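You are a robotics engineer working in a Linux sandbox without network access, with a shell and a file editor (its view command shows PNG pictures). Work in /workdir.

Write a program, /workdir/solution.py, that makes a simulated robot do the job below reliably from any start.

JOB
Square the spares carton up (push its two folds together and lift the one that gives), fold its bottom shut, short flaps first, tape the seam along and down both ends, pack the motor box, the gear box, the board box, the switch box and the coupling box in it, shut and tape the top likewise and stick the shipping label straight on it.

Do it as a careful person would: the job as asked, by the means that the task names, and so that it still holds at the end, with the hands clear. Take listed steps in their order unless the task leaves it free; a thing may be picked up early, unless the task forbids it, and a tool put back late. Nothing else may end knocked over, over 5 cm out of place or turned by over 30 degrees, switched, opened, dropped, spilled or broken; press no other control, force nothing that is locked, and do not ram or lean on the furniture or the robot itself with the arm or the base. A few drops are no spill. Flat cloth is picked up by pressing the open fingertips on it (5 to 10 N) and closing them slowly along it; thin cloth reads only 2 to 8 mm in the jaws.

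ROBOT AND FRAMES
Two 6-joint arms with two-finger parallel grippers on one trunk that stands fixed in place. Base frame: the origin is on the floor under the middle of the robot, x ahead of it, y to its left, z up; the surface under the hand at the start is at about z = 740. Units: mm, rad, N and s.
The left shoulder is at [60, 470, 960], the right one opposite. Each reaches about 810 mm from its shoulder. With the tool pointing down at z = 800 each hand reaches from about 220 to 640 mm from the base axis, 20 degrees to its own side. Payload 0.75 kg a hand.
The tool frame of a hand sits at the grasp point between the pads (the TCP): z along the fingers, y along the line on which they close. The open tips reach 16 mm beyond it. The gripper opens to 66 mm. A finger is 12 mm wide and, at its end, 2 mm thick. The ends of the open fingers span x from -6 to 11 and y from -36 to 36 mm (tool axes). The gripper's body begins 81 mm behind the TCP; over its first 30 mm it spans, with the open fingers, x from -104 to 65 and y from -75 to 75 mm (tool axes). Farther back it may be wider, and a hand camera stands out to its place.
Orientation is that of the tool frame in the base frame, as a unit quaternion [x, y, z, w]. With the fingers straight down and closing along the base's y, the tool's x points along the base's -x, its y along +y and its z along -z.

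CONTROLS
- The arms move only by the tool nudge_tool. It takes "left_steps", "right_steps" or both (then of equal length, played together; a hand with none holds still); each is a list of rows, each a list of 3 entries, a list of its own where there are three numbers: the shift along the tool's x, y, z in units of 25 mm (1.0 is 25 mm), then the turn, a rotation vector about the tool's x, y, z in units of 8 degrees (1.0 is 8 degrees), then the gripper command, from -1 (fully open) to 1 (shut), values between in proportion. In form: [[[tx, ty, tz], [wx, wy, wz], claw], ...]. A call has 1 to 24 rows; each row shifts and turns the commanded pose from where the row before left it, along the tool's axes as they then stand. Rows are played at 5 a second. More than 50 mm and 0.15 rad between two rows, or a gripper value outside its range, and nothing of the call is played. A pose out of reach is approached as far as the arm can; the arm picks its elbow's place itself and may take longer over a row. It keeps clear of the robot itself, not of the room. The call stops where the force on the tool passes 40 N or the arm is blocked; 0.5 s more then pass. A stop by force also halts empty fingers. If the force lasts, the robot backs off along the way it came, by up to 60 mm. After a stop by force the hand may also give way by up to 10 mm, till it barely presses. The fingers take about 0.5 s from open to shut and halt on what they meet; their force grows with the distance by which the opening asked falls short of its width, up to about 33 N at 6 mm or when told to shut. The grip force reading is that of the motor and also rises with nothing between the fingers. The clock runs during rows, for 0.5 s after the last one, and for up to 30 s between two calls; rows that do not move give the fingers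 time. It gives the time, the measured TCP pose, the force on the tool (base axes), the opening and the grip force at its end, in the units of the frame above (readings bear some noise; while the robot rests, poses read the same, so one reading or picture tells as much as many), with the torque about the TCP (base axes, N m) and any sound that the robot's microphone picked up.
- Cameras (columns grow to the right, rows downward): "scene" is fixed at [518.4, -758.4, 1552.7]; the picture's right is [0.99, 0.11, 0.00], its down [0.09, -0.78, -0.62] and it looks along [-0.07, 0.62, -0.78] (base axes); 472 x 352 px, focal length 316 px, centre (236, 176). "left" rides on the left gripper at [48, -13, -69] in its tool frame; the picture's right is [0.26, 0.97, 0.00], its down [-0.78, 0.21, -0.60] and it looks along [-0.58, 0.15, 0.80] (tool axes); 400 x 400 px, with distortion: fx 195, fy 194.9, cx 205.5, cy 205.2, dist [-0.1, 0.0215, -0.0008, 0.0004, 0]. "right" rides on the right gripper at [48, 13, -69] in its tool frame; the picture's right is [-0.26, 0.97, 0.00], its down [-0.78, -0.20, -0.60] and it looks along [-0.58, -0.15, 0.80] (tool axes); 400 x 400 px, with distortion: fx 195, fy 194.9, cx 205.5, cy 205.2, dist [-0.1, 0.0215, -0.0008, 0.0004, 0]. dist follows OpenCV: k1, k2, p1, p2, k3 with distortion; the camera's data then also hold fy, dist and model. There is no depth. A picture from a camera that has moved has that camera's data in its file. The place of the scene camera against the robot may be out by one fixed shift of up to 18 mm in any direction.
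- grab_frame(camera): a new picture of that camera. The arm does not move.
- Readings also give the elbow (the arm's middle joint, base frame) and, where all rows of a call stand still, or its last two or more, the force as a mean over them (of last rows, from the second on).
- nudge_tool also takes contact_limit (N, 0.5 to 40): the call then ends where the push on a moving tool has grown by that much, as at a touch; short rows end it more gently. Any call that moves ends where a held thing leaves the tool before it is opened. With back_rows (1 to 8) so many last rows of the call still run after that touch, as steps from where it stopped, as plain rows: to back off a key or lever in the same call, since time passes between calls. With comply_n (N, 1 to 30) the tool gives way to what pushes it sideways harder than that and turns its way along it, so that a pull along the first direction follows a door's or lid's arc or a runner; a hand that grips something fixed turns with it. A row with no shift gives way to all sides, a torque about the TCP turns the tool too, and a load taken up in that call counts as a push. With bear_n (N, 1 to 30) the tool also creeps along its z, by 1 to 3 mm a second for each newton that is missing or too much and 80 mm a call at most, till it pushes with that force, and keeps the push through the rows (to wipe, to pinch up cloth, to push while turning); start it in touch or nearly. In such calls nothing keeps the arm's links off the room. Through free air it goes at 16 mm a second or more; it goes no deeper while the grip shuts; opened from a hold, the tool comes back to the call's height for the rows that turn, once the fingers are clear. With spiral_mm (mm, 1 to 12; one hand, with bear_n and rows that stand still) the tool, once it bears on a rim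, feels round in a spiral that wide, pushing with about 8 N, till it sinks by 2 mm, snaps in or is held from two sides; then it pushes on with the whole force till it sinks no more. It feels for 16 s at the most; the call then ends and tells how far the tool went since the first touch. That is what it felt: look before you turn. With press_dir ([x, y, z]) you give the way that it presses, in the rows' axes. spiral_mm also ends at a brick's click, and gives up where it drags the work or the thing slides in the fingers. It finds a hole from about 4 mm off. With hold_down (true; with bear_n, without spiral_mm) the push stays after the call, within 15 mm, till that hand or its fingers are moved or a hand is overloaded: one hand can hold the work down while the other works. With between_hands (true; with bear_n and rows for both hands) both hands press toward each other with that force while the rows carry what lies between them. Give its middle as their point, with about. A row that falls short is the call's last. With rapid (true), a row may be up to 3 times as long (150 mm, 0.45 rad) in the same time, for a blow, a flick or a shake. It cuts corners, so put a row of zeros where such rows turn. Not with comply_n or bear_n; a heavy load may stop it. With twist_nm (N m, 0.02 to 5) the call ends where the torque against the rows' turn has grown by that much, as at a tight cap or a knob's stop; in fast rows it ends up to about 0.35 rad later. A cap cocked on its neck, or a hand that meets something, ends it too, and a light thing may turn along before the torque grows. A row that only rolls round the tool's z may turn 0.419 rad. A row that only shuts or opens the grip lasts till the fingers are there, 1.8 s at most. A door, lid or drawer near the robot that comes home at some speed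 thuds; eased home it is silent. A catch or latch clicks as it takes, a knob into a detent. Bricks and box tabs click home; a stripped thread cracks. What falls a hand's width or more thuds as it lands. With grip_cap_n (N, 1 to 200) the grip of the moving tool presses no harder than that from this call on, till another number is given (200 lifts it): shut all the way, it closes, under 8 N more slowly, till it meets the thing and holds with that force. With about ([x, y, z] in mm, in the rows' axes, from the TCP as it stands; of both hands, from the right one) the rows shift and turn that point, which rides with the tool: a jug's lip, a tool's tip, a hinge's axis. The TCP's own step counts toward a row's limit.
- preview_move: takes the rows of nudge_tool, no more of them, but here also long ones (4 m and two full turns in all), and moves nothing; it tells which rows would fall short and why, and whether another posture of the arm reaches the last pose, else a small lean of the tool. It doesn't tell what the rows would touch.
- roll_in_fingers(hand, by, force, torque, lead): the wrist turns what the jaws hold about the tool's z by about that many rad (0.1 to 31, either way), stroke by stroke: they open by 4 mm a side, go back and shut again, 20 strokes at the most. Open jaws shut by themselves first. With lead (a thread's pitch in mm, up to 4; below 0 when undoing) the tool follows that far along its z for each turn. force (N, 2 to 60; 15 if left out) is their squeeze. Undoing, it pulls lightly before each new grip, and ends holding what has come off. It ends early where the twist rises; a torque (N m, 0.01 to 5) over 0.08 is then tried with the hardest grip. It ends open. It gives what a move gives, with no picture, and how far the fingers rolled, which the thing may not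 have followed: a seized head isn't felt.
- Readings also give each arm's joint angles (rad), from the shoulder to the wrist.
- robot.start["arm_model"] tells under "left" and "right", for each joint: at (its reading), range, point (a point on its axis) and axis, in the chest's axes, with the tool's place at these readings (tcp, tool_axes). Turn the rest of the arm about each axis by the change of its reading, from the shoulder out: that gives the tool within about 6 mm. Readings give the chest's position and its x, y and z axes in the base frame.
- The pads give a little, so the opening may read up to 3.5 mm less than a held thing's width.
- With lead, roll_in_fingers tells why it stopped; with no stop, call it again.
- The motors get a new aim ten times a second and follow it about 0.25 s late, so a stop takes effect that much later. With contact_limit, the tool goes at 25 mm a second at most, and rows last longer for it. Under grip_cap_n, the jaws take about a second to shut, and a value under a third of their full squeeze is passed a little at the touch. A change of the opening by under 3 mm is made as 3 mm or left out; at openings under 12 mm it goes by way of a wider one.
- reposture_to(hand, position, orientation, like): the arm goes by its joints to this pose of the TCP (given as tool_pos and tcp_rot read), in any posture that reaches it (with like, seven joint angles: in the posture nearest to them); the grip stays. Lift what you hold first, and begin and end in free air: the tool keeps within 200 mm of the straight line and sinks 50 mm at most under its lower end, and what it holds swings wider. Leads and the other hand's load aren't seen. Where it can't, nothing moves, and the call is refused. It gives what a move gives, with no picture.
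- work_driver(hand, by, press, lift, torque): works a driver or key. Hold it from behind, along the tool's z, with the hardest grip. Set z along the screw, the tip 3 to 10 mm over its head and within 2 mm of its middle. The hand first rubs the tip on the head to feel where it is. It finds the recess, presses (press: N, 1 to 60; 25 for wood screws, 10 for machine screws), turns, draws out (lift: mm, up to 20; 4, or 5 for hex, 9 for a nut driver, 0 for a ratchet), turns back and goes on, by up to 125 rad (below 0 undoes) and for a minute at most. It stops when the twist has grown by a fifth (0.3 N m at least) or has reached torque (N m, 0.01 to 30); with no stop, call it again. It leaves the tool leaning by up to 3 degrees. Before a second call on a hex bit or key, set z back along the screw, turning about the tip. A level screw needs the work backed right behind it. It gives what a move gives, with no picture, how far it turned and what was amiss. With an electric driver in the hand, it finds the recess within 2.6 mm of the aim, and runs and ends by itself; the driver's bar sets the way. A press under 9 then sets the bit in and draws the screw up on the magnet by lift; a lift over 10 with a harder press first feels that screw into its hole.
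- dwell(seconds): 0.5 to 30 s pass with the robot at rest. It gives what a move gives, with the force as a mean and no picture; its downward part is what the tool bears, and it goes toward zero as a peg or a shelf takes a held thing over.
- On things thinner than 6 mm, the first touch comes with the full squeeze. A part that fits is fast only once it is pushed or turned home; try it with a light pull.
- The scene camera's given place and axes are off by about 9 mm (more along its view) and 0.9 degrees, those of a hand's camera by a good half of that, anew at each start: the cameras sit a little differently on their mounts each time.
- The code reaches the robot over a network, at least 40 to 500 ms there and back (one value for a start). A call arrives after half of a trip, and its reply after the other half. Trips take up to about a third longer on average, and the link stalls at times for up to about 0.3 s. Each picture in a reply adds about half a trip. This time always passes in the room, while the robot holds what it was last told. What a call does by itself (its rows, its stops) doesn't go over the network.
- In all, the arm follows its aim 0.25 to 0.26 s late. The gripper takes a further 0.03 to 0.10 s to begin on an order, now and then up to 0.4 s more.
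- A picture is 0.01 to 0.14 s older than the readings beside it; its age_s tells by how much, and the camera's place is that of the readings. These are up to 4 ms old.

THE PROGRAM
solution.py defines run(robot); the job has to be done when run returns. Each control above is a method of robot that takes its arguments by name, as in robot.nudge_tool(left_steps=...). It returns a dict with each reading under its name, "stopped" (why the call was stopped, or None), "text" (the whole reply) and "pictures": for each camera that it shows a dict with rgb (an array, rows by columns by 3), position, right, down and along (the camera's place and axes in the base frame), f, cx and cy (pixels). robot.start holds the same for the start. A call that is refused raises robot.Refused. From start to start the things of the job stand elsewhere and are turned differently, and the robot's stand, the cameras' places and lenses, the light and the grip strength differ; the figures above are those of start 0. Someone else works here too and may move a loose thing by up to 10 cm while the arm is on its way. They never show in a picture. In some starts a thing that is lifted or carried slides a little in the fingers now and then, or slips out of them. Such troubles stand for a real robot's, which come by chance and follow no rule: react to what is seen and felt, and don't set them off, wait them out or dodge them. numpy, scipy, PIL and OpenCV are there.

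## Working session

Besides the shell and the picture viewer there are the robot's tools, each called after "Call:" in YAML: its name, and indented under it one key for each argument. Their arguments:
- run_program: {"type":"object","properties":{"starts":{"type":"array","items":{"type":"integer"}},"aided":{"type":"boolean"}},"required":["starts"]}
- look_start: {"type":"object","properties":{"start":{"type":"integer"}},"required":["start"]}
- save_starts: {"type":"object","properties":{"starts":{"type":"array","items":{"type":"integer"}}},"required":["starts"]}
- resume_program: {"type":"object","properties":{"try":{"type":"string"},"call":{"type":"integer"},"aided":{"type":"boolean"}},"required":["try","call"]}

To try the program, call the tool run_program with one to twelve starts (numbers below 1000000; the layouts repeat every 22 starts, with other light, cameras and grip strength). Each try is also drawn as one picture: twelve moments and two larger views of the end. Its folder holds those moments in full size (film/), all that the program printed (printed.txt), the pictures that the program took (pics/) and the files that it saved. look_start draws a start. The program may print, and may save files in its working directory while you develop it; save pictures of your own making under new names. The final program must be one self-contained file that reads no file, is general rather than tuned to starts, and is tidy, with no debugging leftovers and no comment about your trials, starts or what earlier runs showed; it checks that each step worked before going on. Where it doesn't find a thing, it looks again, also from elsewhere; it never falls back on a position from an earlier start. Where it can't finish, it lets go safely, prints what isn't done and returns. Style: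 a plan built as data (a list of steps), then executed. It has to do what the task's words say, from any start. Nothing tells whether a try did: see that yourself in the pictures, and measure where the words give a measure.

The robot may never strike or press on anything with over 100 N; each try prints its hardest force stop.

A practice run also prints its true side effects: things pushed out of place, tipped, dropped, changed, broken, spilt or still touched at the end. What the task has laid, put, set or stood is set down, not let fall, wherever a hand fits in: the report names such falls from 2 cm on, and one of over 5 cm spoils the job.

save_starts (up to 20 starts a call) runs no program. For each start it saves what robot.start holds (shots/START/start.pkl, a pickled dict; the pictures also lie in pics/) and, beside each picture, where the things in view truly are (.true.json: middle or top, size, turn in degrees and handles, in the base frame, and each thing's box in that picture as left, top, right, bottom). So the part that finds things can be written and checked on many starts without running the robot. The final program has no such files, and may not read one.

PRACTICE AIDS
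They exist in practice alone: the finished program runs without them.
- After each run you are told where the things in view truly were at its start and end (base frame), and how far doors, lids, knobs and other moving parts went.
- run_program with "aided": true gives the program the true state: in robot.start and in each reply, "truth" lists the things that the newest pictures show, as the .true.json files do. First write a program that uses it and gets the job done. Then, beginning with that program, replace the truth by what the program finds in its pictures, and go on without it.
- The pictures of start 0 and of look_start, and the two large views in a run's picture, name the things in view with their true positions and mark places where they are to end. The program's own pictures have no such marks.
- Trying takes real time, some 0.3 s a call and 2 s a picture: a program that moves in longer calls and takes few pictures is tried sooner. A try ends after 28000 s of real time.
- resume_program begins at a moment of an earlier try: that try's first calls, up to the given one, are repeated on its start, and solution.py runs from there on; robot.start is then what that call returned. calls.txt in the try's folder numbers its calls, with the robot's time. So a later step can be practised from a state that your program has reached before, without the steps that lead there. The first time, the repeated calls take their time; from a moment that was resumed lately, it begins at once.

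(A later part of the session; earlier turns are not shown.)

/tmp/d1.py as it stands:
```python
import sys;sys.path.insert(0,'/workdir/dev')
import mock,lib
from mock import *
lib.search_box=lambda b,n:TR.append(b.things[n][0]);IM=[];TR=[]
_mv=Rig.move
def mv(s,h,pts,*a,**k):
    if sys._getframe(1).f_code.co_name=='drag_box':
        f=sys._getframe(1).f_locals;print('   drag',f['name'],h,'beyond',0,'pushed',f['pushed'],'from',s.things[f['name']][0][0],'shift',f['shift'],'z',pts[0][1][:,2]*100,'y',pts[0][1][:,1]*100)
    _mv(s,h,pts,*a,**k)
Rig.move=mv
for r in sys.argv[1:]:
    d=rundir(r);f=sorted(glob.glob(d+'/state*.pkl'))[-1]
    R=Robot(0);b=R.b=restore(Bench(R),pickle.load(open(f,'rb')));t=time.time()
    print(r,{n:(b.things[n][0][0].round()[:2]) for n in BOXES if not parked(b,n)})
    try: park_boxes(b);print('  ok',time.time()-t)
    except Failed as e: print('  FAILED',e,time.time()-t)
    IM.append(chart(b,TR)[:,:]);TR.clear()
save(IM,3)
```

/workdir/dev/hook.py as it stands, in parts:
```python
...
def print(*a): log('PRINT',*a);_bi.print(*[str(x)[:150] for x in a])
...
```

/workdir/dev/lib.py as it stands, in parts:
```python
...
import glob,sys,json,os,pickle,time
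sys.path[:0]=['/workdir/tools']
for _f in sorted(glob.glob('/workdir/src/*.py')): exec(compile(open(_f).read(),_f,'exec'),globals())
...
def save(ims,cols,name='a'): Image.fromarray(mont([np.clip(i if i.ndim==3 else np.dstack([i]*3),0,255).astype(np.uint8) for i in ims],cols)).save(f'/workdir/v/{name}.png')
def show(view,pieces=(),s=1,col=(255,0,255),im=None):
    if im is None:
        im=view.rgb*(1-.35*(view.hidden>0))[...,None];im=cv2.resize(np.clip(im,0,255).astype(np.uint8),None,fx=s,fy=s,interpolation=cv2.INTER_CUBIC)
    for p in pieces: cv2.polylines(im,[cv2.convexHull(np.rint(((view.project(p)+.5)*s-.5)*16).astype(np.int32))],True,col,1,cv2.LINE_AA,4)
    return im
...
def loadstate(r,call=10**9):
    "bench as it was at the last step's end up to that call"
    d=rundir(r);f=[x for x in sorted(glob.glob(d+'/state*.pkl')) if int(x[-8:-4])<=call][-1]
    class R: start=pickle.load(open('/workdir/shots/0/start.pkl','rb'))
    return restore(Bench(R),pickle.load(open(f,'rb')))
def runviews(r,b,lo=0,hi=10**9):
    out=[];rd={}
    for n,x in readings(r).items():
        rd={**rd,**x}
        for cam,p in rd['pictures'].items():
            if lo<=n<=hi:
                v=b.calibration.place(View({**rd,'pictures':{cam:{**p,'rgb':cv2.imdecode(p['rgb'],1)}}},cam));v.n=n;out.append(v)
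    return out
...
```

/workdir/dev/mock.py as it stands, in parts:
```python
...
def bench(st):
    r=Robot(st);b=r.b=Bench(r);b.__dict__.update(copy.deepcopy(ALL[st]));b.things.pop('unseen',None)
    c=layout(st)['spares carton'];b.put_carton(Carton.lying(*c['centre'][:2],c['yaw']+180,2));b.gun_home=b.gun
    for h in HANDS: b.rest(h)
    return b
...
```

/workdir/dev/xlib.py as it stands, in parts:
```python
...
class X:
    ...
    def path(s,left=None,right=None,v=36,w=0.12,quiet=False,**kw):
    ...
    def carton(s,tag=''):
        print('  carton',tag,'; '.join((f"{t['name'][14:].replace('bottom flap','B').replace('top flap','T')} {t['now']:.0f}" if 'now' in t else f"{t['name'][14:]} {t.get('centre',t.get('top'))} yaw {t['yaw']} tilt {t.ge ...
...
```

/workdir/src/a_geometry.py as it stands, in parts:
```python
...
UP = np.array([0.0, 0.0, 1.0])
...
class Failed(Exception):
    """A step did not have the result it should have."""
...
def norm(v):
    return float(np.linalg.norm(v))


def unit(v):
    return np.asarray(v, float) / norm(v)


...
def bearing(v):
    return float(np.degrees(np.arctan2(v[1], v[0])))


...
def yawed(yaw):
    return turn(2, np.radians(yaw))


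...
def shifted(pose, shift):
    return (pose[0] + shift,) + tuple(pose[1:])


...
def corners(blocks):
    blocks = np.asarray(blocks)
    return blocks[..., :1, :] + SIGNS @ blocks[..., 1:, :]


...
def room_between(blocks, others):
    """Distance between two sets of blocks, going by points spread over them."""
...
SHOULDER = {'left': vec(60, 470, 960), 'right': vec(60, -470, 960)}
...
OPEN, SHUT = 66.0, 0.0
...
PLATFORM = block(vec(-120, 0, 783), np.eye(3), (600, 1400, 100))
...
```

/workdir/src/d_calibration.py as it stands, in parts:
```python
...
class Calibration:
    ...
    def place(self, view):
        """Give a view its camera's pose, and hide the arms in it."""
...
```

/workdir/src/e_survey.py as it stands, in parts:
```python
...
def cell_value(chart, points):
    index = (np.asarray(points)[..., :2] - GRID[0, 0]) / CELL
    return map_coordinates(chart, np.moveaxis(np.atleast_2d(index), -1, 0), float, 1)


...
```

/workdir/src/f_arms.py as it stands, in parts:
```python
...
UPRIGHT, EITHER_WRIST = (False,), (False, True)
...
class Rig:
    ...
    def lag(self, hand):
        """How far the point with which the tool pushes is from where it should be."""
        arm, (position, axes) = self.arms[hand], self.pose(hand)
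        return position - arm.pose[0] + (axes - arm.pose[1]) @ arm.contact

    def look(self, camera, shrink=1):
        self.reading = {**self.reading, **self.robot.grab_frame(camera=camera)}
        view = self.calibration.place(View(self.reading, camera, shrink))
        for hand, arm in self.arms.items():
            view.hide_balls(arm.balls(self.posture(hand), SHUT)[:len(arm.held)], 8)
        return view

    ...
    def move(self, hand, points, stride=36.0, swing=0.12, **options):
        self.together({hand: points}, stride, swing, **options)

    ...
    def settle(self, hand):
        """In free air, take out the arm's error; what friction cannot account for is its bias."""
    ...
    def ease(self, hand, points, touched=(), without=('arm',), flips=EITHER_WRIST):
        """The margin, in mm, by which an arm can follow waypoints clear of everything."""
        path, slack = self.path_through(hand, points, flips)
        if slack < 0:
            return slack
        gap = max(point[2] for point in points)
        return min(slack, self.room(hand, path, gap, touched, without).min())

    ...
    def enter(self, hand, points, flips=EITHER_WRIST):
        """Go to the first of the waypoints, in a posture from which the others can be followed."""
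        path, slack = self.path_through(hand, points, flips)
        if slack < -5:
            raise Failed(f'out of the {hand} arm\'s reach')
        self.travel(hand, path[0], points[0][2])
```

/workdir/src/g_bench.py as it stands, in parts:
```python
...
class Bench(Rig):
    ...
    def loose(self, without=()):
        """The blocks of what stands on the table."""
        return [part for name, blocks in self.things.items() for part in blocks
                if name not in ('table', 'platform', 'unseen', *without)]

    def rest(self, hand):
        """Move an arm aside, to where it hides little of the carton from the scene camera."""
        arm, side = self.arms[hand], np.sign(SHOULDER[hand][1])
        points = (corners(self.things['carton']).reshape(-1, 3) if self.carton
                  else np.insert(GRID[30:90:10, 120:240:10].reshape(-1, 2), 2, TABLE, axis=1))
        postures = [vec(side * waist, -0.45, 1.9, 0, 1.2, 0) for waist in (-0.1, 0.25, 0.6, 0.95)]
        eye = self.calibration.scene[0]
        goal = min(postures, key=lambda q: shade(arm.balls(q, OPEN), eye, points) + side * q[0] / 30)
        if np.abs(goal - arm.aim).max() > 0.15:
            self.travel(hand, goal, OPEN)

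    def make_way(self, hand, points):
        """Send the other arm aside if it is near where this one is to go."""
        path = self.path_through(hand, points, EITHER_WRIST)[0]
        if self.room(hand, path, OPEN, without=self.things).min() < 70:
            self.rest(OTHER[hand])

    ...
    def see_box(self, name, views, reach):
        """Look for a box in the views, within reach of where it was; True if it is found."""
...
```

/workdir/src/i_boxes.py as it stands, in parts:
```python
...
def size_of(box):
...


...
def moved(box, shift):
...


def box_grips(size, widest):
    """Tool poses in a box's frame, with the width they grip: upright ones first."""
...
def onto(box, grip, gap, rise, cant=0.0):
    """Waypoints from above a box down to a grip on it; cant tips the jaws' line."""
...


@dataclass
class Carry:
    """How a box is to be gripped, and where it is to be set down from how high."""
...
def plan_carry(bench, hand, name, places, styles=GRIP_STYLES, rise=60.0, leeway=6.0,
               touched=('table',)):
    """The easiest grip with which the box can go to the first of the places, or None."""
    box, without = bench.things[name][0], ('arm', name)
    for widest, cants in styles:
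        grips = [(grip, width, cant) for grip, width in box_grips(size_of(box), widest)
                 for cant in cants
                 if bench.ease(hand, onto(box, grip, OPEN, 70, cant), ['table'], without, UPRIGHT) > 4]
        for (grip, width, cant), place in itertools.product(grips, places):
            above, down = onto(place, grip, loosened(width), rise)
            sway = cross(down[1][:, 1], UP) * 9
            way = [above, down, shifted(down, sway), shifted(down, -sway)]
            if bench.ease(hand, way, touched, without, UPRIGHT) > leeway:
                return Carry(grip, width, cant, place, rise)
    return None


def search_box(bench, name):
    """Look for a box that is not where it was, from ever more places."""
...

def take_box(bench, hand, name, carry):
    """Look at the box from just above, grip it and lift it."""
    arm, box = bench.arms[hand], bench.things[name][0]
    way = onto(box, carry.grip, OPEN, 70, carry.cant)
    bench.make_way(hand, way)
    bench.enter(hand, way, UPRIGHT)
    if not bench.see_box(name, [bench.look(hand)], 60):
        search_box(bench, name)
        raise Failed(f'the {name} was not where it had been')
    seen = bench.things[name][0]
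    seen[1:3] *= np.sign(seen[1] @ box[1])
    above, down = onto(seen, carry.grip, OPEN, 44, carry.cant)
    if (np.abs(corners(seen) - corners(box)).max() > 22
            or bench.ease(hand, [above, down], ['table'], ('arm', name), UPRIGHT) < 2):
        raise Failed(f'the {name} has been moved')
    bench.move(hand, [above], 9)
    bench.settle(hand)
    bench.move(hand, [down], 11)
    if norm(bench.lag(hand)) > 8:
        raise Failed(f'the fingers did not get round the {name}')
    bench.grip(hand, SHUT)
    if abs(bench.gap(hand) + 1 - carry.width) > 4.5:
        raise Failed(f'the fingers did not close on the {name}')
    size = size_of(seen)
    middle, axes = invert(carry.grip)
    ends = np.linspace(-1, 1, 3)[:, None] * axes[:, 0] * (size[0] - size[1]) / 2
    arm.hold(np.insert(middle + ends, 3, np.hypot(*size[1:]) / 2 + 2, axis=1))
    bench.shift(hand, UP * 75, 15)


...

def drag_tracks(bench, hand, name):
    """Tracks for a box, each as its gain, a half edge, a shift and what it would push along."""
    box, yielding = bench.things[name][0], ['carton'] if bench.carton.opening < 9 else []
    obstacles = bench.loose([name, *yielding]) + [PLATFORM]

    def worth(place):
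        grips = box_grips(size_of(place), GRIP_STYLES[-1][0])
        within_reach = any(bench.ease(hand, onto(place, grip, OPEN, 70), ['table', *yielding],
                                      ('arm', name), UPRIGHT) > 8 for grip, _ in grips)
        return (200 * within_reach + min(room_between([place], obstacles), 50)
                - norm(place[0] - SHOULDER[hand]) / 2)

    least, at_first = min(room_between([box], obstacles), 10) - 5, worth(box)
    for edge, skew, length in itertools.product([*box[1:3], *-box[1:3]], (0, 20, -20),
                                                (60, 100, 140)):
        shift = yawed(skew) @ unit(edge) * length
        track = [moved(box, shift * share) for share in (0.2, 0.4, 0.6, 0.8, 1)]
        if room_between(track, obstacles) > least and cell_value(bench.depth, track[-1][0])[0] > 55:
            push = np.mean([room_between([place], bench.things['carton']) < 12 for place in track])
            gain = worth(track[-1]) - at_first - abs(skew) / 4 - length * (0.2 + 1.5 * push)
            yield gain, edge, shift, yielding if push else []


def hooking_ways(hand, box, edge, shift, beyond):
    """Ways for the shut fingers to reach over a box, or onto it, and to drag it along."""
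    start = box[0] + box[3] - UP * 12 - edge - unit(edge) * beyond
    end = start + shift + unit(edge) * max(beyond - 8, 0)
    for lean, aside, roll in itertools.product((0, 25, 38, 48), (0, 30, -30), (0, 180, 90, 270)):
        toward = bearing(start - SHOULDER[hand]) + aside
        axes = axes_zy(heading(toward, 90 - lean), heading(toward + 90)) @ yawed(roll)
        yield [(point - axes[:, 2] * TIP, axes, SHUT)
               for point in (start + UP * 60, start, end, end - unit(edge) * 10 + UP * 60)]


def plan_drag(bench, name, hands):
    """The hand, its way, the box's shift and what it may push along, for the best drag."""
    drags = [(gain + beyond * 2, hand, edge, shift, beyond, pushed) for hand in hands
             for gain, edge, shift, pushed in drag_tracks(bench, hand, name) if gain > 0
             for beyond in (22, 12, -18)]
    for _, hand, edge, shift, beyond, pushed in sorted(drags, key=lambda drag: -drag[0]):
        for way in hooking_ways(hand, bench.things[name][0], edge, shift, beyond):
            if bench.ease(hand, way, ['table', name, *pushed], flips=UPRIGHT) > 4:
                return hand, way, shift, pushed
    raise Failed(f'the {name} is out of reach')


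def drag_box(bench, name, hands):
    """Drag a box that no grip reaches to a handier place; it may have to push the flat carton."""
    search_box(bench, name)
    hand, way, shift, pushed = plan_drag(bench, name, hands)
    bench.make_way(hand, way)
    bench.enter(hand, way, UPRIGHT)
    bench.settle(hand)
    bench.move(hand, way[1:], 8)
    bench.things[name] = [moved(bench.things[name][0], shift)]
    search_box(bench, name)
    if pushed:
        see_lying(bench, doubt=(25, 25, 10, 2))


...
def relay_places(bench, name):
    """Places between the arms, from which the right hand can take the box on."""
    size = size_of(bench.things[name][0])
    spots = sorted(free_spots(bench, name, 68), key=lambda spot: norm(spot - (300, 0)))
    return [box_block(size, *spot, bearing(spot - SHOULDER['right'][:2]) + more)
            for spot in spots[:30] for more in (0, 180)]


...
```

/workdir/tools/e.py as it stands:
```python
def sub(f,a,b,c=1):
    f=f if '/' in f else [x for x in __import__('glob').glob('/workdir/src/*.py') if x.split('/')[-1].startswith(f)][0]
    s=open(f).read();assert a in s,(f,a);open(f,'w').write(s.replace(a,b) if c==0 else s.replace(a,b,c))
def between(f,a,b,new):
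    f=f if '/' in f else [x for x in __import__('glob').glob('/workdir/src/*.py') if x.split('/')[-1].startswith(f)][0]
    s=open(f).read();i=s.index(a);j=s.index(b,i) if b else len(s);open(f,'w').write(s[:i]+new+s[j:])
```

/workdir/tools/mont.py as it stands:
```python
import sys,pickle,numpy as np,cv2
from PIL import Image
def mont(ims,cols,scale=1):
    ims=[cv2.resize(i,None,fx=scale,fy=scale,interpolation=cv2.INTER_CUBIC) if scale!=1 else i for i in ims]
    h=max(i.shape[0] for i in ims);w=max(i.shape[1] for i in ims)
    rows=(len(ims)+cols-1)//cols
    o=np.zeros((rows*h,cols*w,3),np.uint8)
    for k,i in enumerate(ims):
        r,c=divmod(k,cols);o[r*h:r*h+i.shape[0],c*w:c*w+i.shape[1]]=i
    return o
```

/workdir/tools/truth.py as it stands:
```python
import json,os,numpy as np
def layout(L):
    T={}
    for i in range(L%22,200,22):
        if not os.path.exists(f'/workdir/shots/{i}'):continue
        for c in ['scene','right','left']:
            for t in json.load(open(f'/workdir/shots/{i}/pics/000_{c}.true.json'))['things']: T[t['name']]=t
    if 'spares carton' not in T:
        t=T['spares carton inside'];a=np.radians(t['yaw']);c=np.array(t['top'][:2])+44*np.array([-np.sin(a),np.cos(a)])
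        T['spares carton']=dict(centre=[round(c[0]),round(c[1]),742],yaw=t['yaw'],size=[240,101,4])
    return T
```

View /workdir/v/a.png

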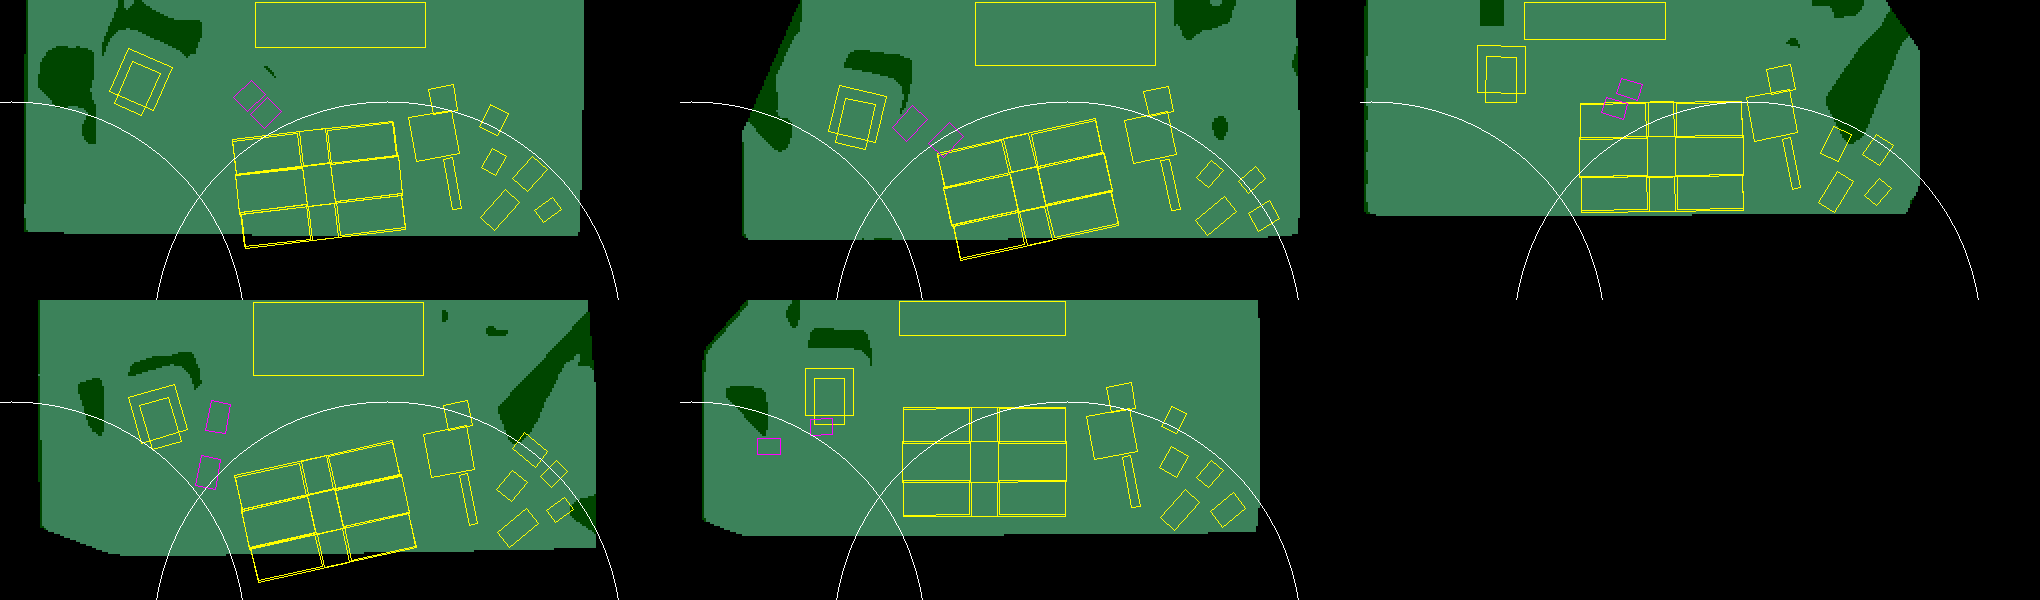

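```bash
cd /workdir; python - <<'E'
import sys;sys.path.insert(0,'/workdir/tools')
from e import *
between('i_',"def drag_tracks(","def hooking_ways",'''def drag_tracks(bench, name, hands):
    """Tracks for a box, each as its gain, a half edge, a shift and whether it pushes the carton."""
    box, obstacles = bench.things[name][0], bench.loose([name, *bench.ground()]) + [PLATFORM]

    def worth(place):
        within_reach = any(grip_ease(bench, hand, name, onto(place, grip, OPEN, 70)) > 8
                           for hand in hands for grip, _ in box_grips(size_of(place), OPEN - 3))
        return (200 * within_reach + min(room_between([place], obstacles), 50)
                - min(norm(place[0] - SHOULDER[hand]) for hand in hands) / 2)

    least, at_first = min(room_between([box], obstacles), 10) - 5, worth(box)
    for edge, skew, length in itertools.product([*box[1:3], *-box[1:3]], (0, 20, -20),
                                                (60, 100, 140)):
        shift = yawed(skew) @ unit(edge) * length
        track = [moved(box, shift * share) for share in (0.2, 0.4, 0.6, 0.8, 1)]
        if room_between(track, obstacles) > least and cell_value(bench.depth, track[-1][0])[0] > 55:
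            push = np.mean([room_between([place], bench.things['carton']) < 12 for place in track])
            gain = worth(track[-1]) - at_first - abs(skew) / 4 - length * (0.2 + 2 * push)
            yield gain, edge, shift, push > 0


''')
between('i_',"def plan_drag(","def drag_box",'''def plan_drag(bench, name, hands):
    """The hand, its way, the box's shift and whether it pushes the carton, for the best drag."""
    drags = [(gain + beyond * 2, edge, shift, pushes, beyond)
             for gain, edge, shift, pushes in drag_tracks(bench, name, hands) if gain > 0
             for beyond in (22, 12, -18)]
    for _, edge, shift, pushes, beyond in sorted(drags, key=lambda drag: -drag[0]):
        for hand in hands:
            for way in hooking_ways(hand, bench.things[name][0], edge, shift, beyond):
                if bench.ease(hand, way, [name, *bench.ground()], flips=UPRIGHT) > 4:
                    return hand, way, shift, pushes
    raise Failed(f'the {name} is out of reach')


''')
sub('i_',"hand, way, shift, pushed = plan_drag","hand, way, shift, pushes = plan_drag")
sub('i_',"    if pushed:\n","    if pushes:\n")
sub('i_',"@dataclass\nclass Carry",'''def grip_ease(bench, hand, name, way):
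    return bench.ease(hand, way, bench.ground(), ('arm', name), UPRIGHT)


@dataclass
class Carry''')
sub('i_',"""                 for cant in cants
                 if bench.ease(hand, onto(box, grip, OPEN, 70, cant), ['table'], without, UPRIGHT) > 4]""","""                 for cant in cants
                 if grip_ease(bench, hand, name, onto(box, grip, OPEN, 70, cant)) > 4]""")
sub('i_',"bench.ease(hand, [above, down], ['table'], ('arm', name), UPRIGHT) < 2","grip_ease(bench, hand, name, [above, down]) < 1")
sub('g_',"    def rest(self, hand):",'''    def ground(self):
        """The names of what is so flat that fingertips may come down on it."""
        return ['table', 'carton'] if self.carton.opening < 9 else ['table']

    def rest(self, hand):''')
E
sed -i "s/f\['pushed'\]/f['pushes']/" /tmp/d1.py;  python /tmp/d1.py 104_start4 104_start14 104_start16 104_start19 103_start8 | grep -v command; grep -n "has been moved" -B3 runs/104_start21/log.txt | cut -c1-220 | head -30; grep -n "boxes " runs/104_start21/log.txt | cut -c1-400 | head
```

```text
104_start4 {'gear box': array([ 660., -123.])}
   drag gear box right beyond 0 pushed False from [ 659.8 -123.   756. ] shift [-42.7 -42.1   0. ] z [ 53.2  31.  -78.8] y [-50.3  86.4   0. ]
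  ok 1.506467342376709
104_start14 {'board box': array([591., -74.])}
   drag board box right beyond 0 pushed False from [590.8 -74.4 751. ] shift [-127.8   57.1    0. ] z [ 36.   22.2 -90.6] y [-52.5  85.1   0. ]
  ok 0.8355066776275635
104_start16 {'switch box': array([ 677., -174.])}
  ok 0.08734583854675293
104_start19 {'board box': array([606., -46.])}
   drag board box right beyond 0 pushed False from [606.5 -46.  751. ] shift [-137.6   25.6    0. ] z [ 61.4  41.9 -66.9] y [-56.4  82.6   0. ]
  ok 0.916874885559082
103_start8 {'switch box': array([583., 147.])}
   drag switch box left beyond 0 pushed False from [582.6 146.7 753. ] shift [-48.9 131.2   0. ] z [ 74.1  -6.2 -66.9] y [ -8.4 -99.7   0. ]
  ok 2.7581913471221924
80-MARK 118
81-   boxes board box [421, -885, 751] y132.0 t0; coupling box [527, -912, 755] y137.0 t0; gear box [317, -1015, 756] y116.0 t0; motor box [319, -902, 763] y121.0 t0; switch box [521, -59, 753] y125.0 t0
82-== clear the boxes off the work place () call 118 t196
83:PRINT trouble in "clear the boxes off the work place": the switch box has been moved
84-#121 t204 back_off:2678 | l lag(-2,-1,0) r0 g66.0 F(0,0,0) est(-1,1,0) rd16
85:PRINT trouble in "clear the boxes off the work place": the switch box has been moved
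86:PRINT trouble in "clear the boxes off the work place": the switch box has been moved
10:== clear the boxes off the work place () call 45 t71
27:   boxes board box [401, -93, 751] y-84.0 t0; coupling box [456, 71, 755] y-150.0 t0; gear box [332, 9, 756] y-134.0 t0; motor box [319, -902, 763] y121.0 t0; switch box [521, -59, 753] y125.0 t0
28:== clear the boxes off the work place () call 62 t98
46:   boxes board box [421, -885, 751] y132.0 t0; coupling box [456, 71, 755] y-150.0 t0; gear box [332, 9, 756] y-134.0 t0; motor box [319, -902, 763] y121.0 t0; switch box [521, -59, 753] y125.0 t0
47:== clear the boxes off the work place () call 81 t128
63:   boxes board box [421, -885, 751] y132.0 t0; coupling box [456, 71, 755] y-150.0 t0; gear box [317, -1015, 756] y116.0 t0; motor box [319, -902, 763] y121.0 t0; switch box [521, -59, 753] y125.0 t0
64:== clear the boxes off the work place () call 99 t159
81:   boxes board box [421, -885, 751] y132.0 t0; coupling box [527, -912, 755] y137.0 t0; gear box [317, -1015, 756] y116.0 t0; motor box [319, -902, 763] y121.0 t0; switch box [521, -59, 753] y125.0 t0
82:== clear the boxes off the work place () call 118 t196
83:PRINT trouble in "clear the boxes off the work place": the switch box has been moved
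```

```bash
cd /workdir; sed -n 82,104p runs/104_start21/log.txt | cut -c1-200; cat > /tmp/d2.py <<'E'
import sys;sys.path.insert(0,'/workdir/dev')
from lib import *
r='104_start21';b=loadstate(r,118);n='switch box'
f=lambda x:(x[0],round(bearing(x[1])),size_of(x))
print(f(b.things[n][0]));ims=[]
for v in runviews(r,b,119,145):
    if v.camera=='scene': continue
    ok=b.see_box(n,[v],60);print(v.n,v.camera,ok,f(b.things[n][0]));ims.append(show(v,[corners(b.things[n][0])]))
save(ims,4)
E
python /tmp/d2.py
```

```text
== clear the boxes off the work place () call 118 t196
PRINT trouble in "clear the boxes off the work place": the switch box has been moved
#121 t204 back_off:2678 | l lag(-2,-1,0) r0 g66.0 F(0,0,0) est(-1,1,0) rd16
PRINT trouble in "clear the boxes off the work place": the switch box has been moved
PRINT trouble in "clear the boxes off the work place": the switch box has been moved
#132 t235 take_box:1553 | r lag(0,4,0) r0 g66.0 F(0,0,0) est(1,1,1) rd4
#133 t236 settle:1166 take_box:1554 | r lag(0,-4,-6) r1 g66.0 F(0,0,0) est(0,1,1) rd20
#134 t237 settle:1166 take_box:1554 | r lag(1,-2,-3) r0 g66.0 F(0,0,0) est(0,0,1) rd6
#135 t238 settle:1166 take_box:1554 | r lag(0,-1,0) r0 g66.0 F(0,0,0) est(1,1,1) rd6
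#136 t239 take_box:1555 | r lag(-2,-1,1) r0 g66.0 F(0,0,0) est(0,0,0) rd4
#137 t240 grip:1154 take_box:1558 | r lag(-2,-2,-1) r0 g38.8 F(0,0,0) est(0,1,1) rd6
#138 t242 take_box:1565 | r lag(-2,-1,-2) r1 g38.8 F(0,0,0) est(1,1,1) rd6
#141 t250 settle:1166 bring_box:1577 | r lag(1,3,-6) r0 g38.8 F(0,0,0) est(-1,1,1) rd25
#142 t251 settle:1166 bring_box:1577 | r lag(0,2,-2) r0 g38.8 F(0,0,0) est(-1,1,0) rd16
#143 t252 settle:1166 bring_box:1577 | r lag(-2,1,-2) r0 g38.8 F(0,0,0) est(-1,2,1) rd18
#144 t254 set_box_down:1583 | r lag(-1,2,-1) r1 g38.8 F(0,0,0) est(0,-1,1) rd11
#145 t255 set_box_down:1585 | r lag(-1,0,2) r0 g38.8 F(0,0,0) est(0,0,0) rd4
#146 t256 grip:1154 set_box_down:1586 | r lag(-2,0,-2) r0 g52.8 F(0,0,0) est(-1,2,2) rd7
#147 t258 set_box_down:1588 | r lag(-2,-1,1) r1 g52.8 F(0,0,0) est(0,0,0) rd5
#148 t259 set_box_down:1589 | r lag(-2,-2,1) r1 g52.8 F(0,0,0) est(0,1,1) rd6
   cpu 2 site None
MARK 148
   boxes board box [421, -885, 751] y132.0 t0; coupling box [527, -912, 755] y137.0 t0; gear box [317, -1015, 756] y116.0 t0; motor box [319, -902, 763] y121.0 t0; switch box [406, -986, 753] y124.0 t
(array([519.7, -60.7, 753. ]), -56, array([56., 40., 26.]))
120 left True (array([496.7, -63.3, 753. ]), -53, array([56., 40., 26.]))
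125 left True (array([437.7, -47.4, 768. ]), -54, array([40., 26., 56.]))
128 right True (array([446.3, -71.8, 753. ]), -54, array([56., 40., 26.]))
131 right True (array([446.6, -72.9, 753. ]), 126, array([56., 40., 26.]))
```

View /workdir/v/a.png

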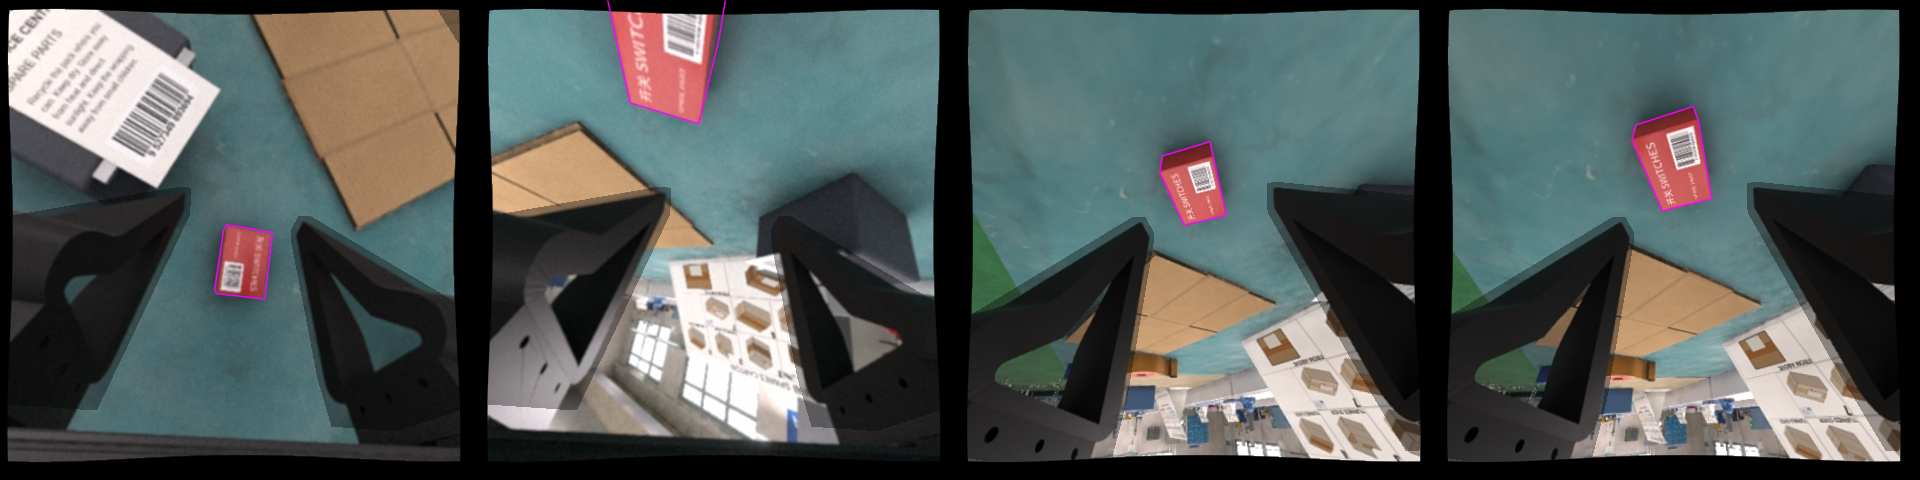

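```bash
cd /workdir; python - <<'E'
import sys;sys.path.insert(0,'/workdir/tools')
from e import *
between('i_',"def take_box(","    if norm(bench.lag(hand)) > 8:",'''def line_up(bench, hand, name, carry, leeway):
    """Look at the box from just above it; gives the waypoints down to it if it has stayed."""
    box = bench.things[name][0]
    if not bench.see_box(name, [bench.look(hand)], 60):
        search_box(bench, name)
        raise Failed(f'the {name} was not where it had been')
    seen = bench.things[name][0]
    seen[1:3] *= np.sign(seen[1] @ box[1])
    way = onto(seen, carry.grip, OPEN, 62, carry.cant)
    if np.abs(corners(seen) - corners(box)).max() > leeway or grip_ease(bench, hand, name, way) < 1:
        raise Failed(f'the {name} has been moved')
    return way


def take_box(bench, hand, name, carry):
    """Line the hand up with the box, make sure that it lies still, grip it and lift it."""
    arm, way = bench.arms[hand], onto(bench.things[name][0], carry.grip, OPEN, 70, carry.cant)
    bench.make_way(hand, way)
    bench.enter(hand, way, UPRIGHT)
    bench.move(hand, line_up(bench, hand, name, carry, 22)[:1], 9)
    down = line_up(bench, hand, name, carry, 7)[1]
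    bench.move(hand, [shifted(down, UP * 42)], 9)
    bench.settle(hand)
    bench.move(hand, [down], 8)
''')
sub('i_',"    size = size_of(seen)\n","    size = size_of(bench.things[name][0])\n")
E
sed -n '/^def take_box/,/^def check_held/p' src/i_boxes.py; cat dev/mk.py; (python dev/mock.py 0 & python dev/mock.py 16; wait) | grep -v command | cut -c1-600
```

```text
def take_box(bench, hand, name, carry):
    """Line the hand up with the box, make sure that it lies still, grip it and lift it."""
    arm, way = bench.arms[hand], onto(bench.things[name][0], carry.grip, OPEN, 70, carry.cant)
    bench.make_way(hand, way)
    bench.enter(hand, way, UPRIGHT)
    bench.move(hand, line_up(bench, hand, name, carry, 22)[:1], 9)
    down = line_up(bench, hand, name, carry, 7)[1]
    bench.move(hand, [shifted(down, UP * 42)], 9)
    bench.settle(hand)
    bench.move(hand, [down], 8)
    if norm(bench.lag(hand)) > 8:
        raise Failed(f'the fingers did not get round the {name}')
    bench.grip(hand, SHUT)
    if abs(bench.gap(hand) + 1 - carry.width) > 4.5:
        raise Failed(f'the fingers did not close on the {name}')
    size = size_of(bench.things[name][0])
    middle, axes = invert(carry.grip)
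    ends = np.linspace(-1, 1, 3)[:, None] * axes[:, 0] * (size[0] - size[1]) / 2
    arm.hold(np.insert(middle + ends, 3, np.hypot(*size[1:]) / 2 + 2, axis=1))
    bench.shift(hand, UP * 75, 15)


def check_held(bench, hand, name, carry):
"python dev/mk.py [experiment.py]: builds solution.py; with an argument, the logging hook and the experiment are appended"
import glob,sys,pickle,os,json
src=''.join(open(f).read() for f in sorted(glob.glob('/workdir/src/*.py')))
if len(sys.argv)>1:
    if not os.path.exists('/workdir/dev/starts.json'):
        json.dump({s:pickle.load(open(f'/workdir/shots/{s}/start.pkl','rb'))['pictures']['scene']['position'] for s in range(80)},open('/workdir/dev/starts.json','w'),default=list)
    res=None
    if len(sys.argv)>2:
        import base64,zlib
        res=(int(sys.argv[3]),base64.b64encode(zlib.compress(open(sorted(glob.glob(f'/workdir/runs/{sys.argv[2]}*/state{int(sys.argv[3]):04d}.pkl'))[0],'rb').read())).decode())
    src+=f'\n\nRESUME={res!r}'
    src+='\n\nSTARTS='+open('/workdir/dev/starts.json').read()+'\n'+open('/workdir/dev/hook.py').read()+open(sys.argv[1]).read()
compile(src,'solution.py','exec');open('/workdir/solution.py','w').write(src);print(len(src.split('\n')),'lines')
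16 park_ 229/2 choos 0/6 erect 67/1 flare 20/0 fold_ 45/0 fold_ 9/0 fold_ 24/0 fold_ 15/0 take_ 13/0 tape_ 18/0 tape_ 42/0 tape_ 19/0 retur 23/0 choos 0/11 turn_ 54/0 flare 23/0 pack_ 31/0 pack_ 31/0 pack_ 31/0 pack_ 29/0 pack_ 31/0 fold_ 33/0 fold_ 9/0 fold_ 18/0 fold_ 16/0 take_ 13/0 tape_ 18/0 tape_ 42/0 FAILED tape the top: the right arm cannot follow its way tape_near_end:176 roll_tape:152 lead:134 move:172 together:163 | total 922 calls 389 rep 4
0 park_ 193/2 choos 0/8 erect 66/2 flare 21/0 fold_ 45/0 fold_ 9/0 fold_ 24/0 fold_ 15/0 take_ 13/0 tape_ 18/0 tape_ 42/0 tape_ 19/0 retur 23/0 choos 0/8 turn_ 55/0 flare 23/0 pack_ 32/0 pack_ 32/0 pack_ 29/0 pack_ 32/0 pack_ 28/0 fold_ 31/0 fold_ 9/0 fold_ 18/0 fold_ 16/0 take_ 13/0 tape_ 18/0 tape_ 42/0 tape_ 19/0 retur 23/0 lay_l 56/0 press 49/0 | total 1024 calls 412 rep 6
```

```bash
cd /workdir; for s in 15 17; do echo "--- $s"; grep -E "RIPS|TAPEPIC|label|PRINT|STOP" runs/104_start$s/log.txt | cut -c1-200; done; cat src/l_taping.py
```

```text
--- 15
#115 STOP ['take_box:1555', 'carry_box:1594', 'park_box:1652'] stopped in row 4 (left hand): the force on the tool passed its limit at 56 N (th [-0.9  0.   1.8]
PRINT trouble in "clear the boxes off the work place": stopped in row 4 (left hand): the force on the tool passed its limit at 56 N (the readings are from after the stop); the commanded pose is now th
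PRINT trouble in "clear the boxes off the work place": the motor box has been moved
   RIPS 3 aside -9.0 grip [-55.   -0.3  -2.8  41.9  -3. ]
   RIPS 12 aside -9.0 grip [-59.   -0.6  -0.8  40.   -2.1]
   RIPS 2 aside -9.0 grip [-59.3   0.2  -1.3  40.6  -0.9]
   TAPEPIC 454
   RIPS 3 aside 0.0 grip [-50.   -1.4  -1.5  42.3  -2. ]
   RIPS 11 aside -9.0 grip [-53.2  -1.1  -0.9  41.7  -1.9]
   RIPS 2 aside -9.0 grip [-53.4  -0.1  -1.5  42.3  -0.5]
   TAPEPIC 763
== lay the label on () call 764 t1350
   plan_label 14 (Pinch(hand='left', roll=1, lean=-20, pitch=25), array([ 375.4, -251.6,  299.6]))
#772 t1366 settle:1166 peel_label:2554 | l lag(-1,0,0) r0 g34.1 F(0,0,0) est(3,-2,0) rd12
#773 t1367 settle:1166 peel_label:2554 | l lag(0,0,0) r0 g34.1 F(0,0,0) est(0,0,0) rd6
#774 t1370 peel_label:2555 | l lag(0,2,1) r0 g34.1 F(0,0,0) est(1,-1,-1) rd11
#775 t1371 settle:1166 peel_label:2556 | l lag(1,0,1) r0 g34.1 F(0,0,0) est(1,-1,0) rd11
#776 t1372 grip:1154 peel_label:2557 | l lag(2,0,5) r1 g0.0 F(0,0,0) est(2,-1,-2) rd13
#777 t1377 peel_label:2558 | l lag(2,0,0) r0 g0.0 F(0,0,0) est(0,0,0) rd11
#781 t1384 settle:1166 lay_label:2574 | l lag(1,-1,-2) r0 g0.0 F(0,0,0) est(1,-2,2) rd15
#782 t1385 settle:1166 lay_label:2574 | l lag(1,-1,1) r0 g0.0 F(0,0,0) est(0,1,2) rd19
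#783 t1389 lay_label:2576 | l lag(-1,0,3) r1 g0.0 F(0,0,0) est(0,0,0) rd19
#785 t1397 lay_label:2578 | r lag(-1,2,-1) r2 g0.0 F(0,0,0) est(-5,-5,-5) rd8
#786 t1401 lay_label:2578 | r lag(-4,2,3) r1 g0.0 F(0,0,-9) est(-1,-2,-17) rd30
#787 t1405 lay_label:2579 | l lag(-3,1,1) r0 g16.0 F(0,0,0) est(1,-1,1) rd16
#788 t1407 lay_label:2580 | r lag(-4,3,-3) r1 g0.0 F(0,0,0) est(-3,-5,-2) rd6
  #796 label [ 375.4 -251.6  299.6] -> [ 371.  -248.7  299.6] truth [382.0, -250.0, 845.0] -60.0 [845.0, 846.0]
== press the label down () call 797 t1419
#799 t1429 press_label:2595 | r lag(-3,3,-2) r1 g0.0 F(0,0,0) est(-5,-7,-2) rd6
#800 t1435 press_label:2595 | r lag(-3,3,-2) r1 g0.0 F(0,0,-4) est(-5,-8,-7) rd10
#801 t1440 press_label:2595 | r lag(-3,3,3) r2 g0.0 F(0,0,-9) est(-3,-6,-17) rd23
#802 t1446 press_label:2595 | r lag(-3,2,-3) r1 g0.0 F(0,0,0) est(-4,-5,-2) rd3
#803 t1451 press_label:2595 | r lag(-3,2,-1) r1 g0.0 F(0,0,0) est(-3,-4,-3) rd8
#804 t1457 press_label:2595 | r lag(-4,3,-2) r1 g0.0 F(0,0,-4) est(-7,-8,-7) rd15
#805 t1462 press_label:2595 | r lag(-3,1,-1) r1 g0.0 F(0,0,-4) est(-4,-7,-6) rd2
#806 t1466 press_label:2595 | r lag(-4,3,-1) r1 g0.0 F(0,0,0) est(-2,-6,-2) rd6
  #809 label [ 371.  -248.7  299.6] -> [ 371.  -247.7  299.7] truth [382.0, -250.0, 845.0] -60.0 [845.0, 845.0]
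PRINT done
--- 17
   RIPS 2 aside 0.0 grip [-50.6  -0.4  -5.5  53.9  -0.6]
   RIPS 12 aside 0.0 grip [-56.9  -0.3  -5.6  53.6  -0.5]
   RIPS 4 aside -9.0 grip [-59.4  -1.3  -3.   51.8   0.3]
   TAPEPIC 474
   RIPS 2 aside 0.0 grip [-51.7  -0.6  -3.4  54.   -0.9]
   RIPS 11 aside 0.0 grip [-52.6  -0.4  -5.1  51.9  -0.5]
   RIPS 2 aside 0.0 grip [-57.7  -1.   -1.   50.2  -1.3]
   TAPEPIC 767
== lay the label on () call 768 t1330
   plan_label 14 None
   plan_label 3 (Pinch(hand='right', roll=1, lean=0, pitch=55), array([ 403.8, -212.8,  124.1]))
#777 t1347 settle:1166 peel_label:2554 | r lag(1,0,0) r0 g34.6 F(0,0,0) est(1,1,0) rd14
#778 t1349 peel_label:2555 | r lag(1,0,1) r0 g34.6 F(0,0,0) est(0,0,0) rd16
#779 t1351 grip:1154 peel_label:2557 | r lag(9,4,16) r2 g0.6 F(0,0,0) est(-1,0,-2) rd6
#780 t1356 peel_label:2558 | r lag(1,0,-1) r0 g0.3 F(0,0,0) est(1,0,2) rd16
#784 t1365 lay_label:2576 | r lag(0,2,4) r1 g0.3 F(0,0,0) est(0,0,-3) rd10
#786 t1375 lay_label:2578 | l lag(-2,-1,0) r1 g0.0 F(0,0,0) est(2,-3,0) rd20
#787 t1379 lay_label:2578 | l lag(0,-1,2) r0 g0.0 F(0,0,-9) est(2,-5,-9) rd18
#788 t1383 lay_label:2579 | r lag(1,1,0) r0 g16.3 F(0,0,0) est(0,0,0) rd6
#789 t1385 lay_label:2580 | l lag(1,0,-1) r0 g0.0 F(0,0,0) est(0,-1,1) rd6
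  #795 label [ 403.8 -212.8  124.1] -> [ 409.3 -212.3  123.3] truth [410.0, -210.0, 846.0] 124.0 [845.0, 846.0]
== press the label down () call 796 t1397
#798 t1407 press_label:2595 | r lag(1,0,-1) r0 g0.0 F(0,0,0) est(0,0,1) rd7
#799 t1412 press_label:2595 | r lag(0,0,-1) r0 g0.0 F(0,0,-4) est(1,0,-4) rd10
#800 t1418 press_label:2595 | r lag(-2,-1,2) r0 g0.0 F(0,0,-9) est(4,4,-11) rd26
#801 t1423 press_label:2595 | r lag(0,0,-1) r1 g0.0 F(0,0,0) est(2,2,2) rd6
#802 t1429 press_label:2595 | r lag(1,1,0) r0 g0.0 F(0,0,0) est(0,0,1) rd9
#803 t1434 press_label:2595 | r lag(1,0,-2) r0 g0.0 F(0,0,-4) est(1,1,-3) rd9
#804 t1440 press_label:2595 | r lag(0,-1,-2) r1 g0.0 F(0,0,-4) est(1,1,-3) rd2
#805 t1443 press_label:2595 | r lag(2,-1,-1) r1 g0.0 F(0,0,0) est(1,1,2) rd6
  #808 label [ 409.3 -212.3  123.3] -> [ 408.7 -212.4  123.3] truth [411.0, -210.0, 845.0] 124.0 [845.0, 845.0]
PRINT done


# ------------------------------------------------------------ steps: taping

GUN_MASS, GUN_HANDLE_WIDTH = 0.33, 22.0
GUN_TAKEN, GUN_CARRIED = vec(-48, 0, -3, 35, 0), vec(-51, 0, -3.5, 51.5, 0)
HOVER = 14.0


@dataclass
class Stretch:
    """A part of the tape's way: the stations in the air before it, and those on the card.

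    A station is the roller's middle along the seam and above it, and the gun's slope.
    The roller may be off the card's plane by leeway; the tape is heard to rip as it sticks.
    """
    approach: list
    stations: list
    normal: tuple = (0, 0, 1)
    force: float = 6.0
    leeway: float = 4.0
    rips: int = 2


FAR_END = Stretch([(-170, 62, 70), (-160, -10, 84)], [(-136, -46, 86), (-136, -4, 86)],
                  (-1, 0, 0), 6.0, 14)
SEAM = [Stretch([(-150, 30, 80)], [(-112, 12, 76), (-50, 12, 76)]),
        Stretch([], [(-56, 12, 76), (10, 12, 74)]),
        Stretch([], [(4, 12, 74), (70, 12, 72)]),
        Stretch([], [(64, 12, 72), (116, 12, 70)])]
NEAR_END = Stretch([(150, 22, 44)], [(136, -2, 20), (136, -42, 20)], (1, 0, 0), 4.5, 10)
CUT = [(152, 10, 36), (110, 70, 52), (50, 80, 58)]
TAPING = [station for part in (FAR_END, *SEAM, NEAR_END)
          for station in part.approach + part.stations] + CUT


def tool_on_gun(grip):
    """The tool's pose in the gun's frame; grip is its place on the handle, its lean and its skew."""
    lean, skew = grip[3:]
    axes = yawed(skew) @ axes_zy(vec(sin(lean), 0, -cos(lean)), vec(0, -1, 0))
    return grip[:3] + vec(0, HANDLE[0, 1], 0), axes


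def gun_way(carton, grip, stations, shift=(0, 0, 0)):
    """Waypoints that lead the gun's roller through the stations, shifted along the carton's axes."""
    (left, front, _), way = carton.axes.T, []
    for along, above, slope in stations:
        axes = np.column_stack([-left * cos(slope) - UP * sin(slope),
                                UP * cos(slope) - left * sin(slope), front])
        pose = carton.at(*vec(along, 0, above) + shift) - axes @ ROLLER, axes
        way.append(compose(pose, tool_on_gun(grip)) + (SHUT,))
    return way


def hold_gun(arm, grip):
    origin, axes = invert(tool_on_gun(grip))
    balls = np.column_stack([origin + GUN_BALLS[:, :3] @ axes.T, GUN_BALLS[:, 3]])
    arm.hold(balls, GUN_MASS, origin + axes @ ROLL, origin + axes @ ROLLER)


def edge_hold(carton):
    """The left hand's waypoints to hold the carton down beside the gun's way."""
    toward = heading(carton.yaw + 150, 32)
    axes = axes_zx(toward, cross(toward, UP))
    point = touching(carton.at(84, -68, 0), UP, axes, SHUT)
    return [shifted(point, UP * 35), pushing(point, -UP * 7)]


def on_lying_gun(place, grip, gap, rise):
    """Waypoints from above the lying gun down to a grip on it."""
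    point = compose(gun_lying(*place), tool_on_gun(grip)) + (gap,)
    return [shifted(point, UP * rise), point]


def see_lying_gun(bench):
    """Find the gun anew with the right hand's camera; gives by how much it is off."""
    before = bench.gun
    views = [bench.look('right')]
    match = locate(lambda v: gun_red_parts(gun_lying(*v)), before, (6, 6, 3),
                   [Sight.of(views[0], 'red')])
    place = match.values if match.good(0.6, 40) else None
    for height in (260, 380):
        if place is None:
            views += [bench.peek(vec(*before[:2], TABLE), height, 'right'), bench.look('scene')]
            place = find_gun(views, cells_near(bench.things['gun'], 200))
    if place is None:
        raise Failed('the tape gun is not to be seen')
    place[2] = before[2] + (place[2] - before[2] + 180) % 360 - 180
    bench.put_gun(place)
    return norm((place - before) * (1, 1, 2)) + 100 * (len(views) > 1)


def see_held_gun(bench):
    """Find how the gun sits in the fingers."""
    if abs(bench.gap('right') + 1 - GUN_HANDLE_WIDTH) > 5:
        raise Slipped('the tape gun is gone from the fingers')
    view, tool = bench.look('right'), bench.pose('right')
    view.hidden = view.border
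    for spread in vec(4, 2, 3, 4, 2), vec(15, 3, 6, 10, 3):
        match = locate(lambda grip: gun_red_parts(compose(tool, invert(tool_on_gun(grip)))),
                       bench.gun_grip, spread, [Sight.of(view, 'red')])
        if match.good(0.45, 90):
            bench.gun_grip = match.values
            break
    hold_gun(bench.arms['right'], bench.gun_grip)


def take_gun(bench):
    """Grip the handle from the side; the gun then droops till its handle rests against the hand."""
    for _ in range(3):
        bench.enter('right', on_lying_gun(bench.gun, GUN_TAKEN, OPEN, 90), UPRIGHT)
        if see_lying_gun(bench) < 25:
            break
    if norm((bench.gun - bench.gun_home) * (1, 1, 2)) > 30:
        bench.gun_home = bench.gun
    bench.move('right', on_lying_gun(bench.gun, GUN_TAKEN, OPEN, 40), 10)
    bench.settle('right')
    bench.grip('right', SHUT)
    if abs(bench.gap('right') + 1 - GUN_HANDLE_WIDTH) > 4.5:
        raise Failed('the fingers did not close on the gun\'s handle')
    bench.gun_grip, bench.gun_aside, bench.things['gun'] = GUN_CARRIED, 0.0, []
    bench.move('right', [pushing(on_lying_gun(bench.gun, GUN_TAKEN, SHUT, 40)[0], UP * 3)], 5)
    hold_gun(bench.arms['right'], GUN_CARRIED)
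    bench.move('right', on_lying_gun(bench.gun, GUN_CARRIED, SHUT, 110)[:1], 10, 0.06)
    see_held_gun(bench)


def roll_tape(bench, stretch):
    """Press the roller on and roll it along; where no tape is heard, try beside that line."""
    carton, normal, before = bench.carton, vec(*stretch.normal), bench.heard.count('rip')

    def lead(stations, aside, height, stride, force=0.0):
        shift = vec(0, bench.gun_aside + aside, 0) + normal * height
        bench.move('right', [pushing(point, carton.axes @ normal * -force) for point
                             in gun_way(carton, bench.gun_grip, stations, shift)], stride, 0.06)

    height, first, last = 0.0, stretch.stations[:1], stretch.stations[-1:]
    lead(stretch.approach, 0, 0, 14)
    for aside in (0, 9, -9, 18, -18):
        see_held_gun(bench)
        lead(first, aside, height + HOVER, 14)
        bench.settle('right')
        for _ in range(4):
            lead(first, aside, height, 4, stretch.force)
            error = bench.lag('right') @ carton.axes @ normal
            if abs(error) < stretch.leeway:
                break
            height += error
            if abs(height) > 28:
                raise Failed('the roller does not meet the carton where it should')
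        lead(stretch.stations[1:], aside, height, 4, stretch.force)
        lead(last, aside, height + HOVER, 6)
        if bench.heard.count('rip') - before >= stretch.rips:
            bench.gun_aside += aside
            return
    raise Failed('the tape does not stick')


def tape_far_end(bench):
    bench.enter('right', gun_way(bench.carton, bench.gun_grip, TAPING), UPRIGHT)
    roll_tape(bench, FAR_END)


def tape_seam(bench):
    """Once the tape holds the flaps, the left hand moves out of the gun's way."""
    roll_tape(bench, SEAM[0])
    bench.shift('left', UP * 25, 8)
    way = edge_hold(bench.carton)
    bench.move('left', way[:1], 20, 0.1)
    bench.move('left', way[1:], 8)
    for stretch in SEAM[1:]:
        roll_tape(bench, stretch)


def tape_near_end(bench):
    roll_tape(bench, NEAR_END)
    bench.move('right', gun_way(bench.carton, bench.gun_grip, CUT), 12, 0.06)
    bench.shift('left', UP * 40, 10)


def return_gun(bench):
    """The gun lands on its nose and settles flat as the hand comes down."""
    arm = bench.arms['right']
    bench.rest('left')
    see_held_gun(bench)
    landing = vec(*bench.gun_grip[:3], GUN_TAKEN[3], bench.gun_grip[4])
    above, down = on_lying_gun(bench.gun_home, landing, SHUT, 70)
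    bench.enter('right', on_lying_gun(bench.gun_home, bench.gun_grip, SHUT, 100)[:1] + [above, down],
                UPRIGHT)
    bench.move('right', [above], 10, 0.06)
    bench.settle('right')
    bench.move('right', [pushing(down, -UP * 4)], 5)
    arm.hold(NOTHING)
    bench.move('right', [down], 4)
    bench.grip('right', 50)
    bench.put_gun(bench.gun_home)
    bench.move('right', on_lying_gun(bench.gun, GUN_TAKEN, OPEN, 90)[:1], 15)
    see_lying_gun(bench)
```

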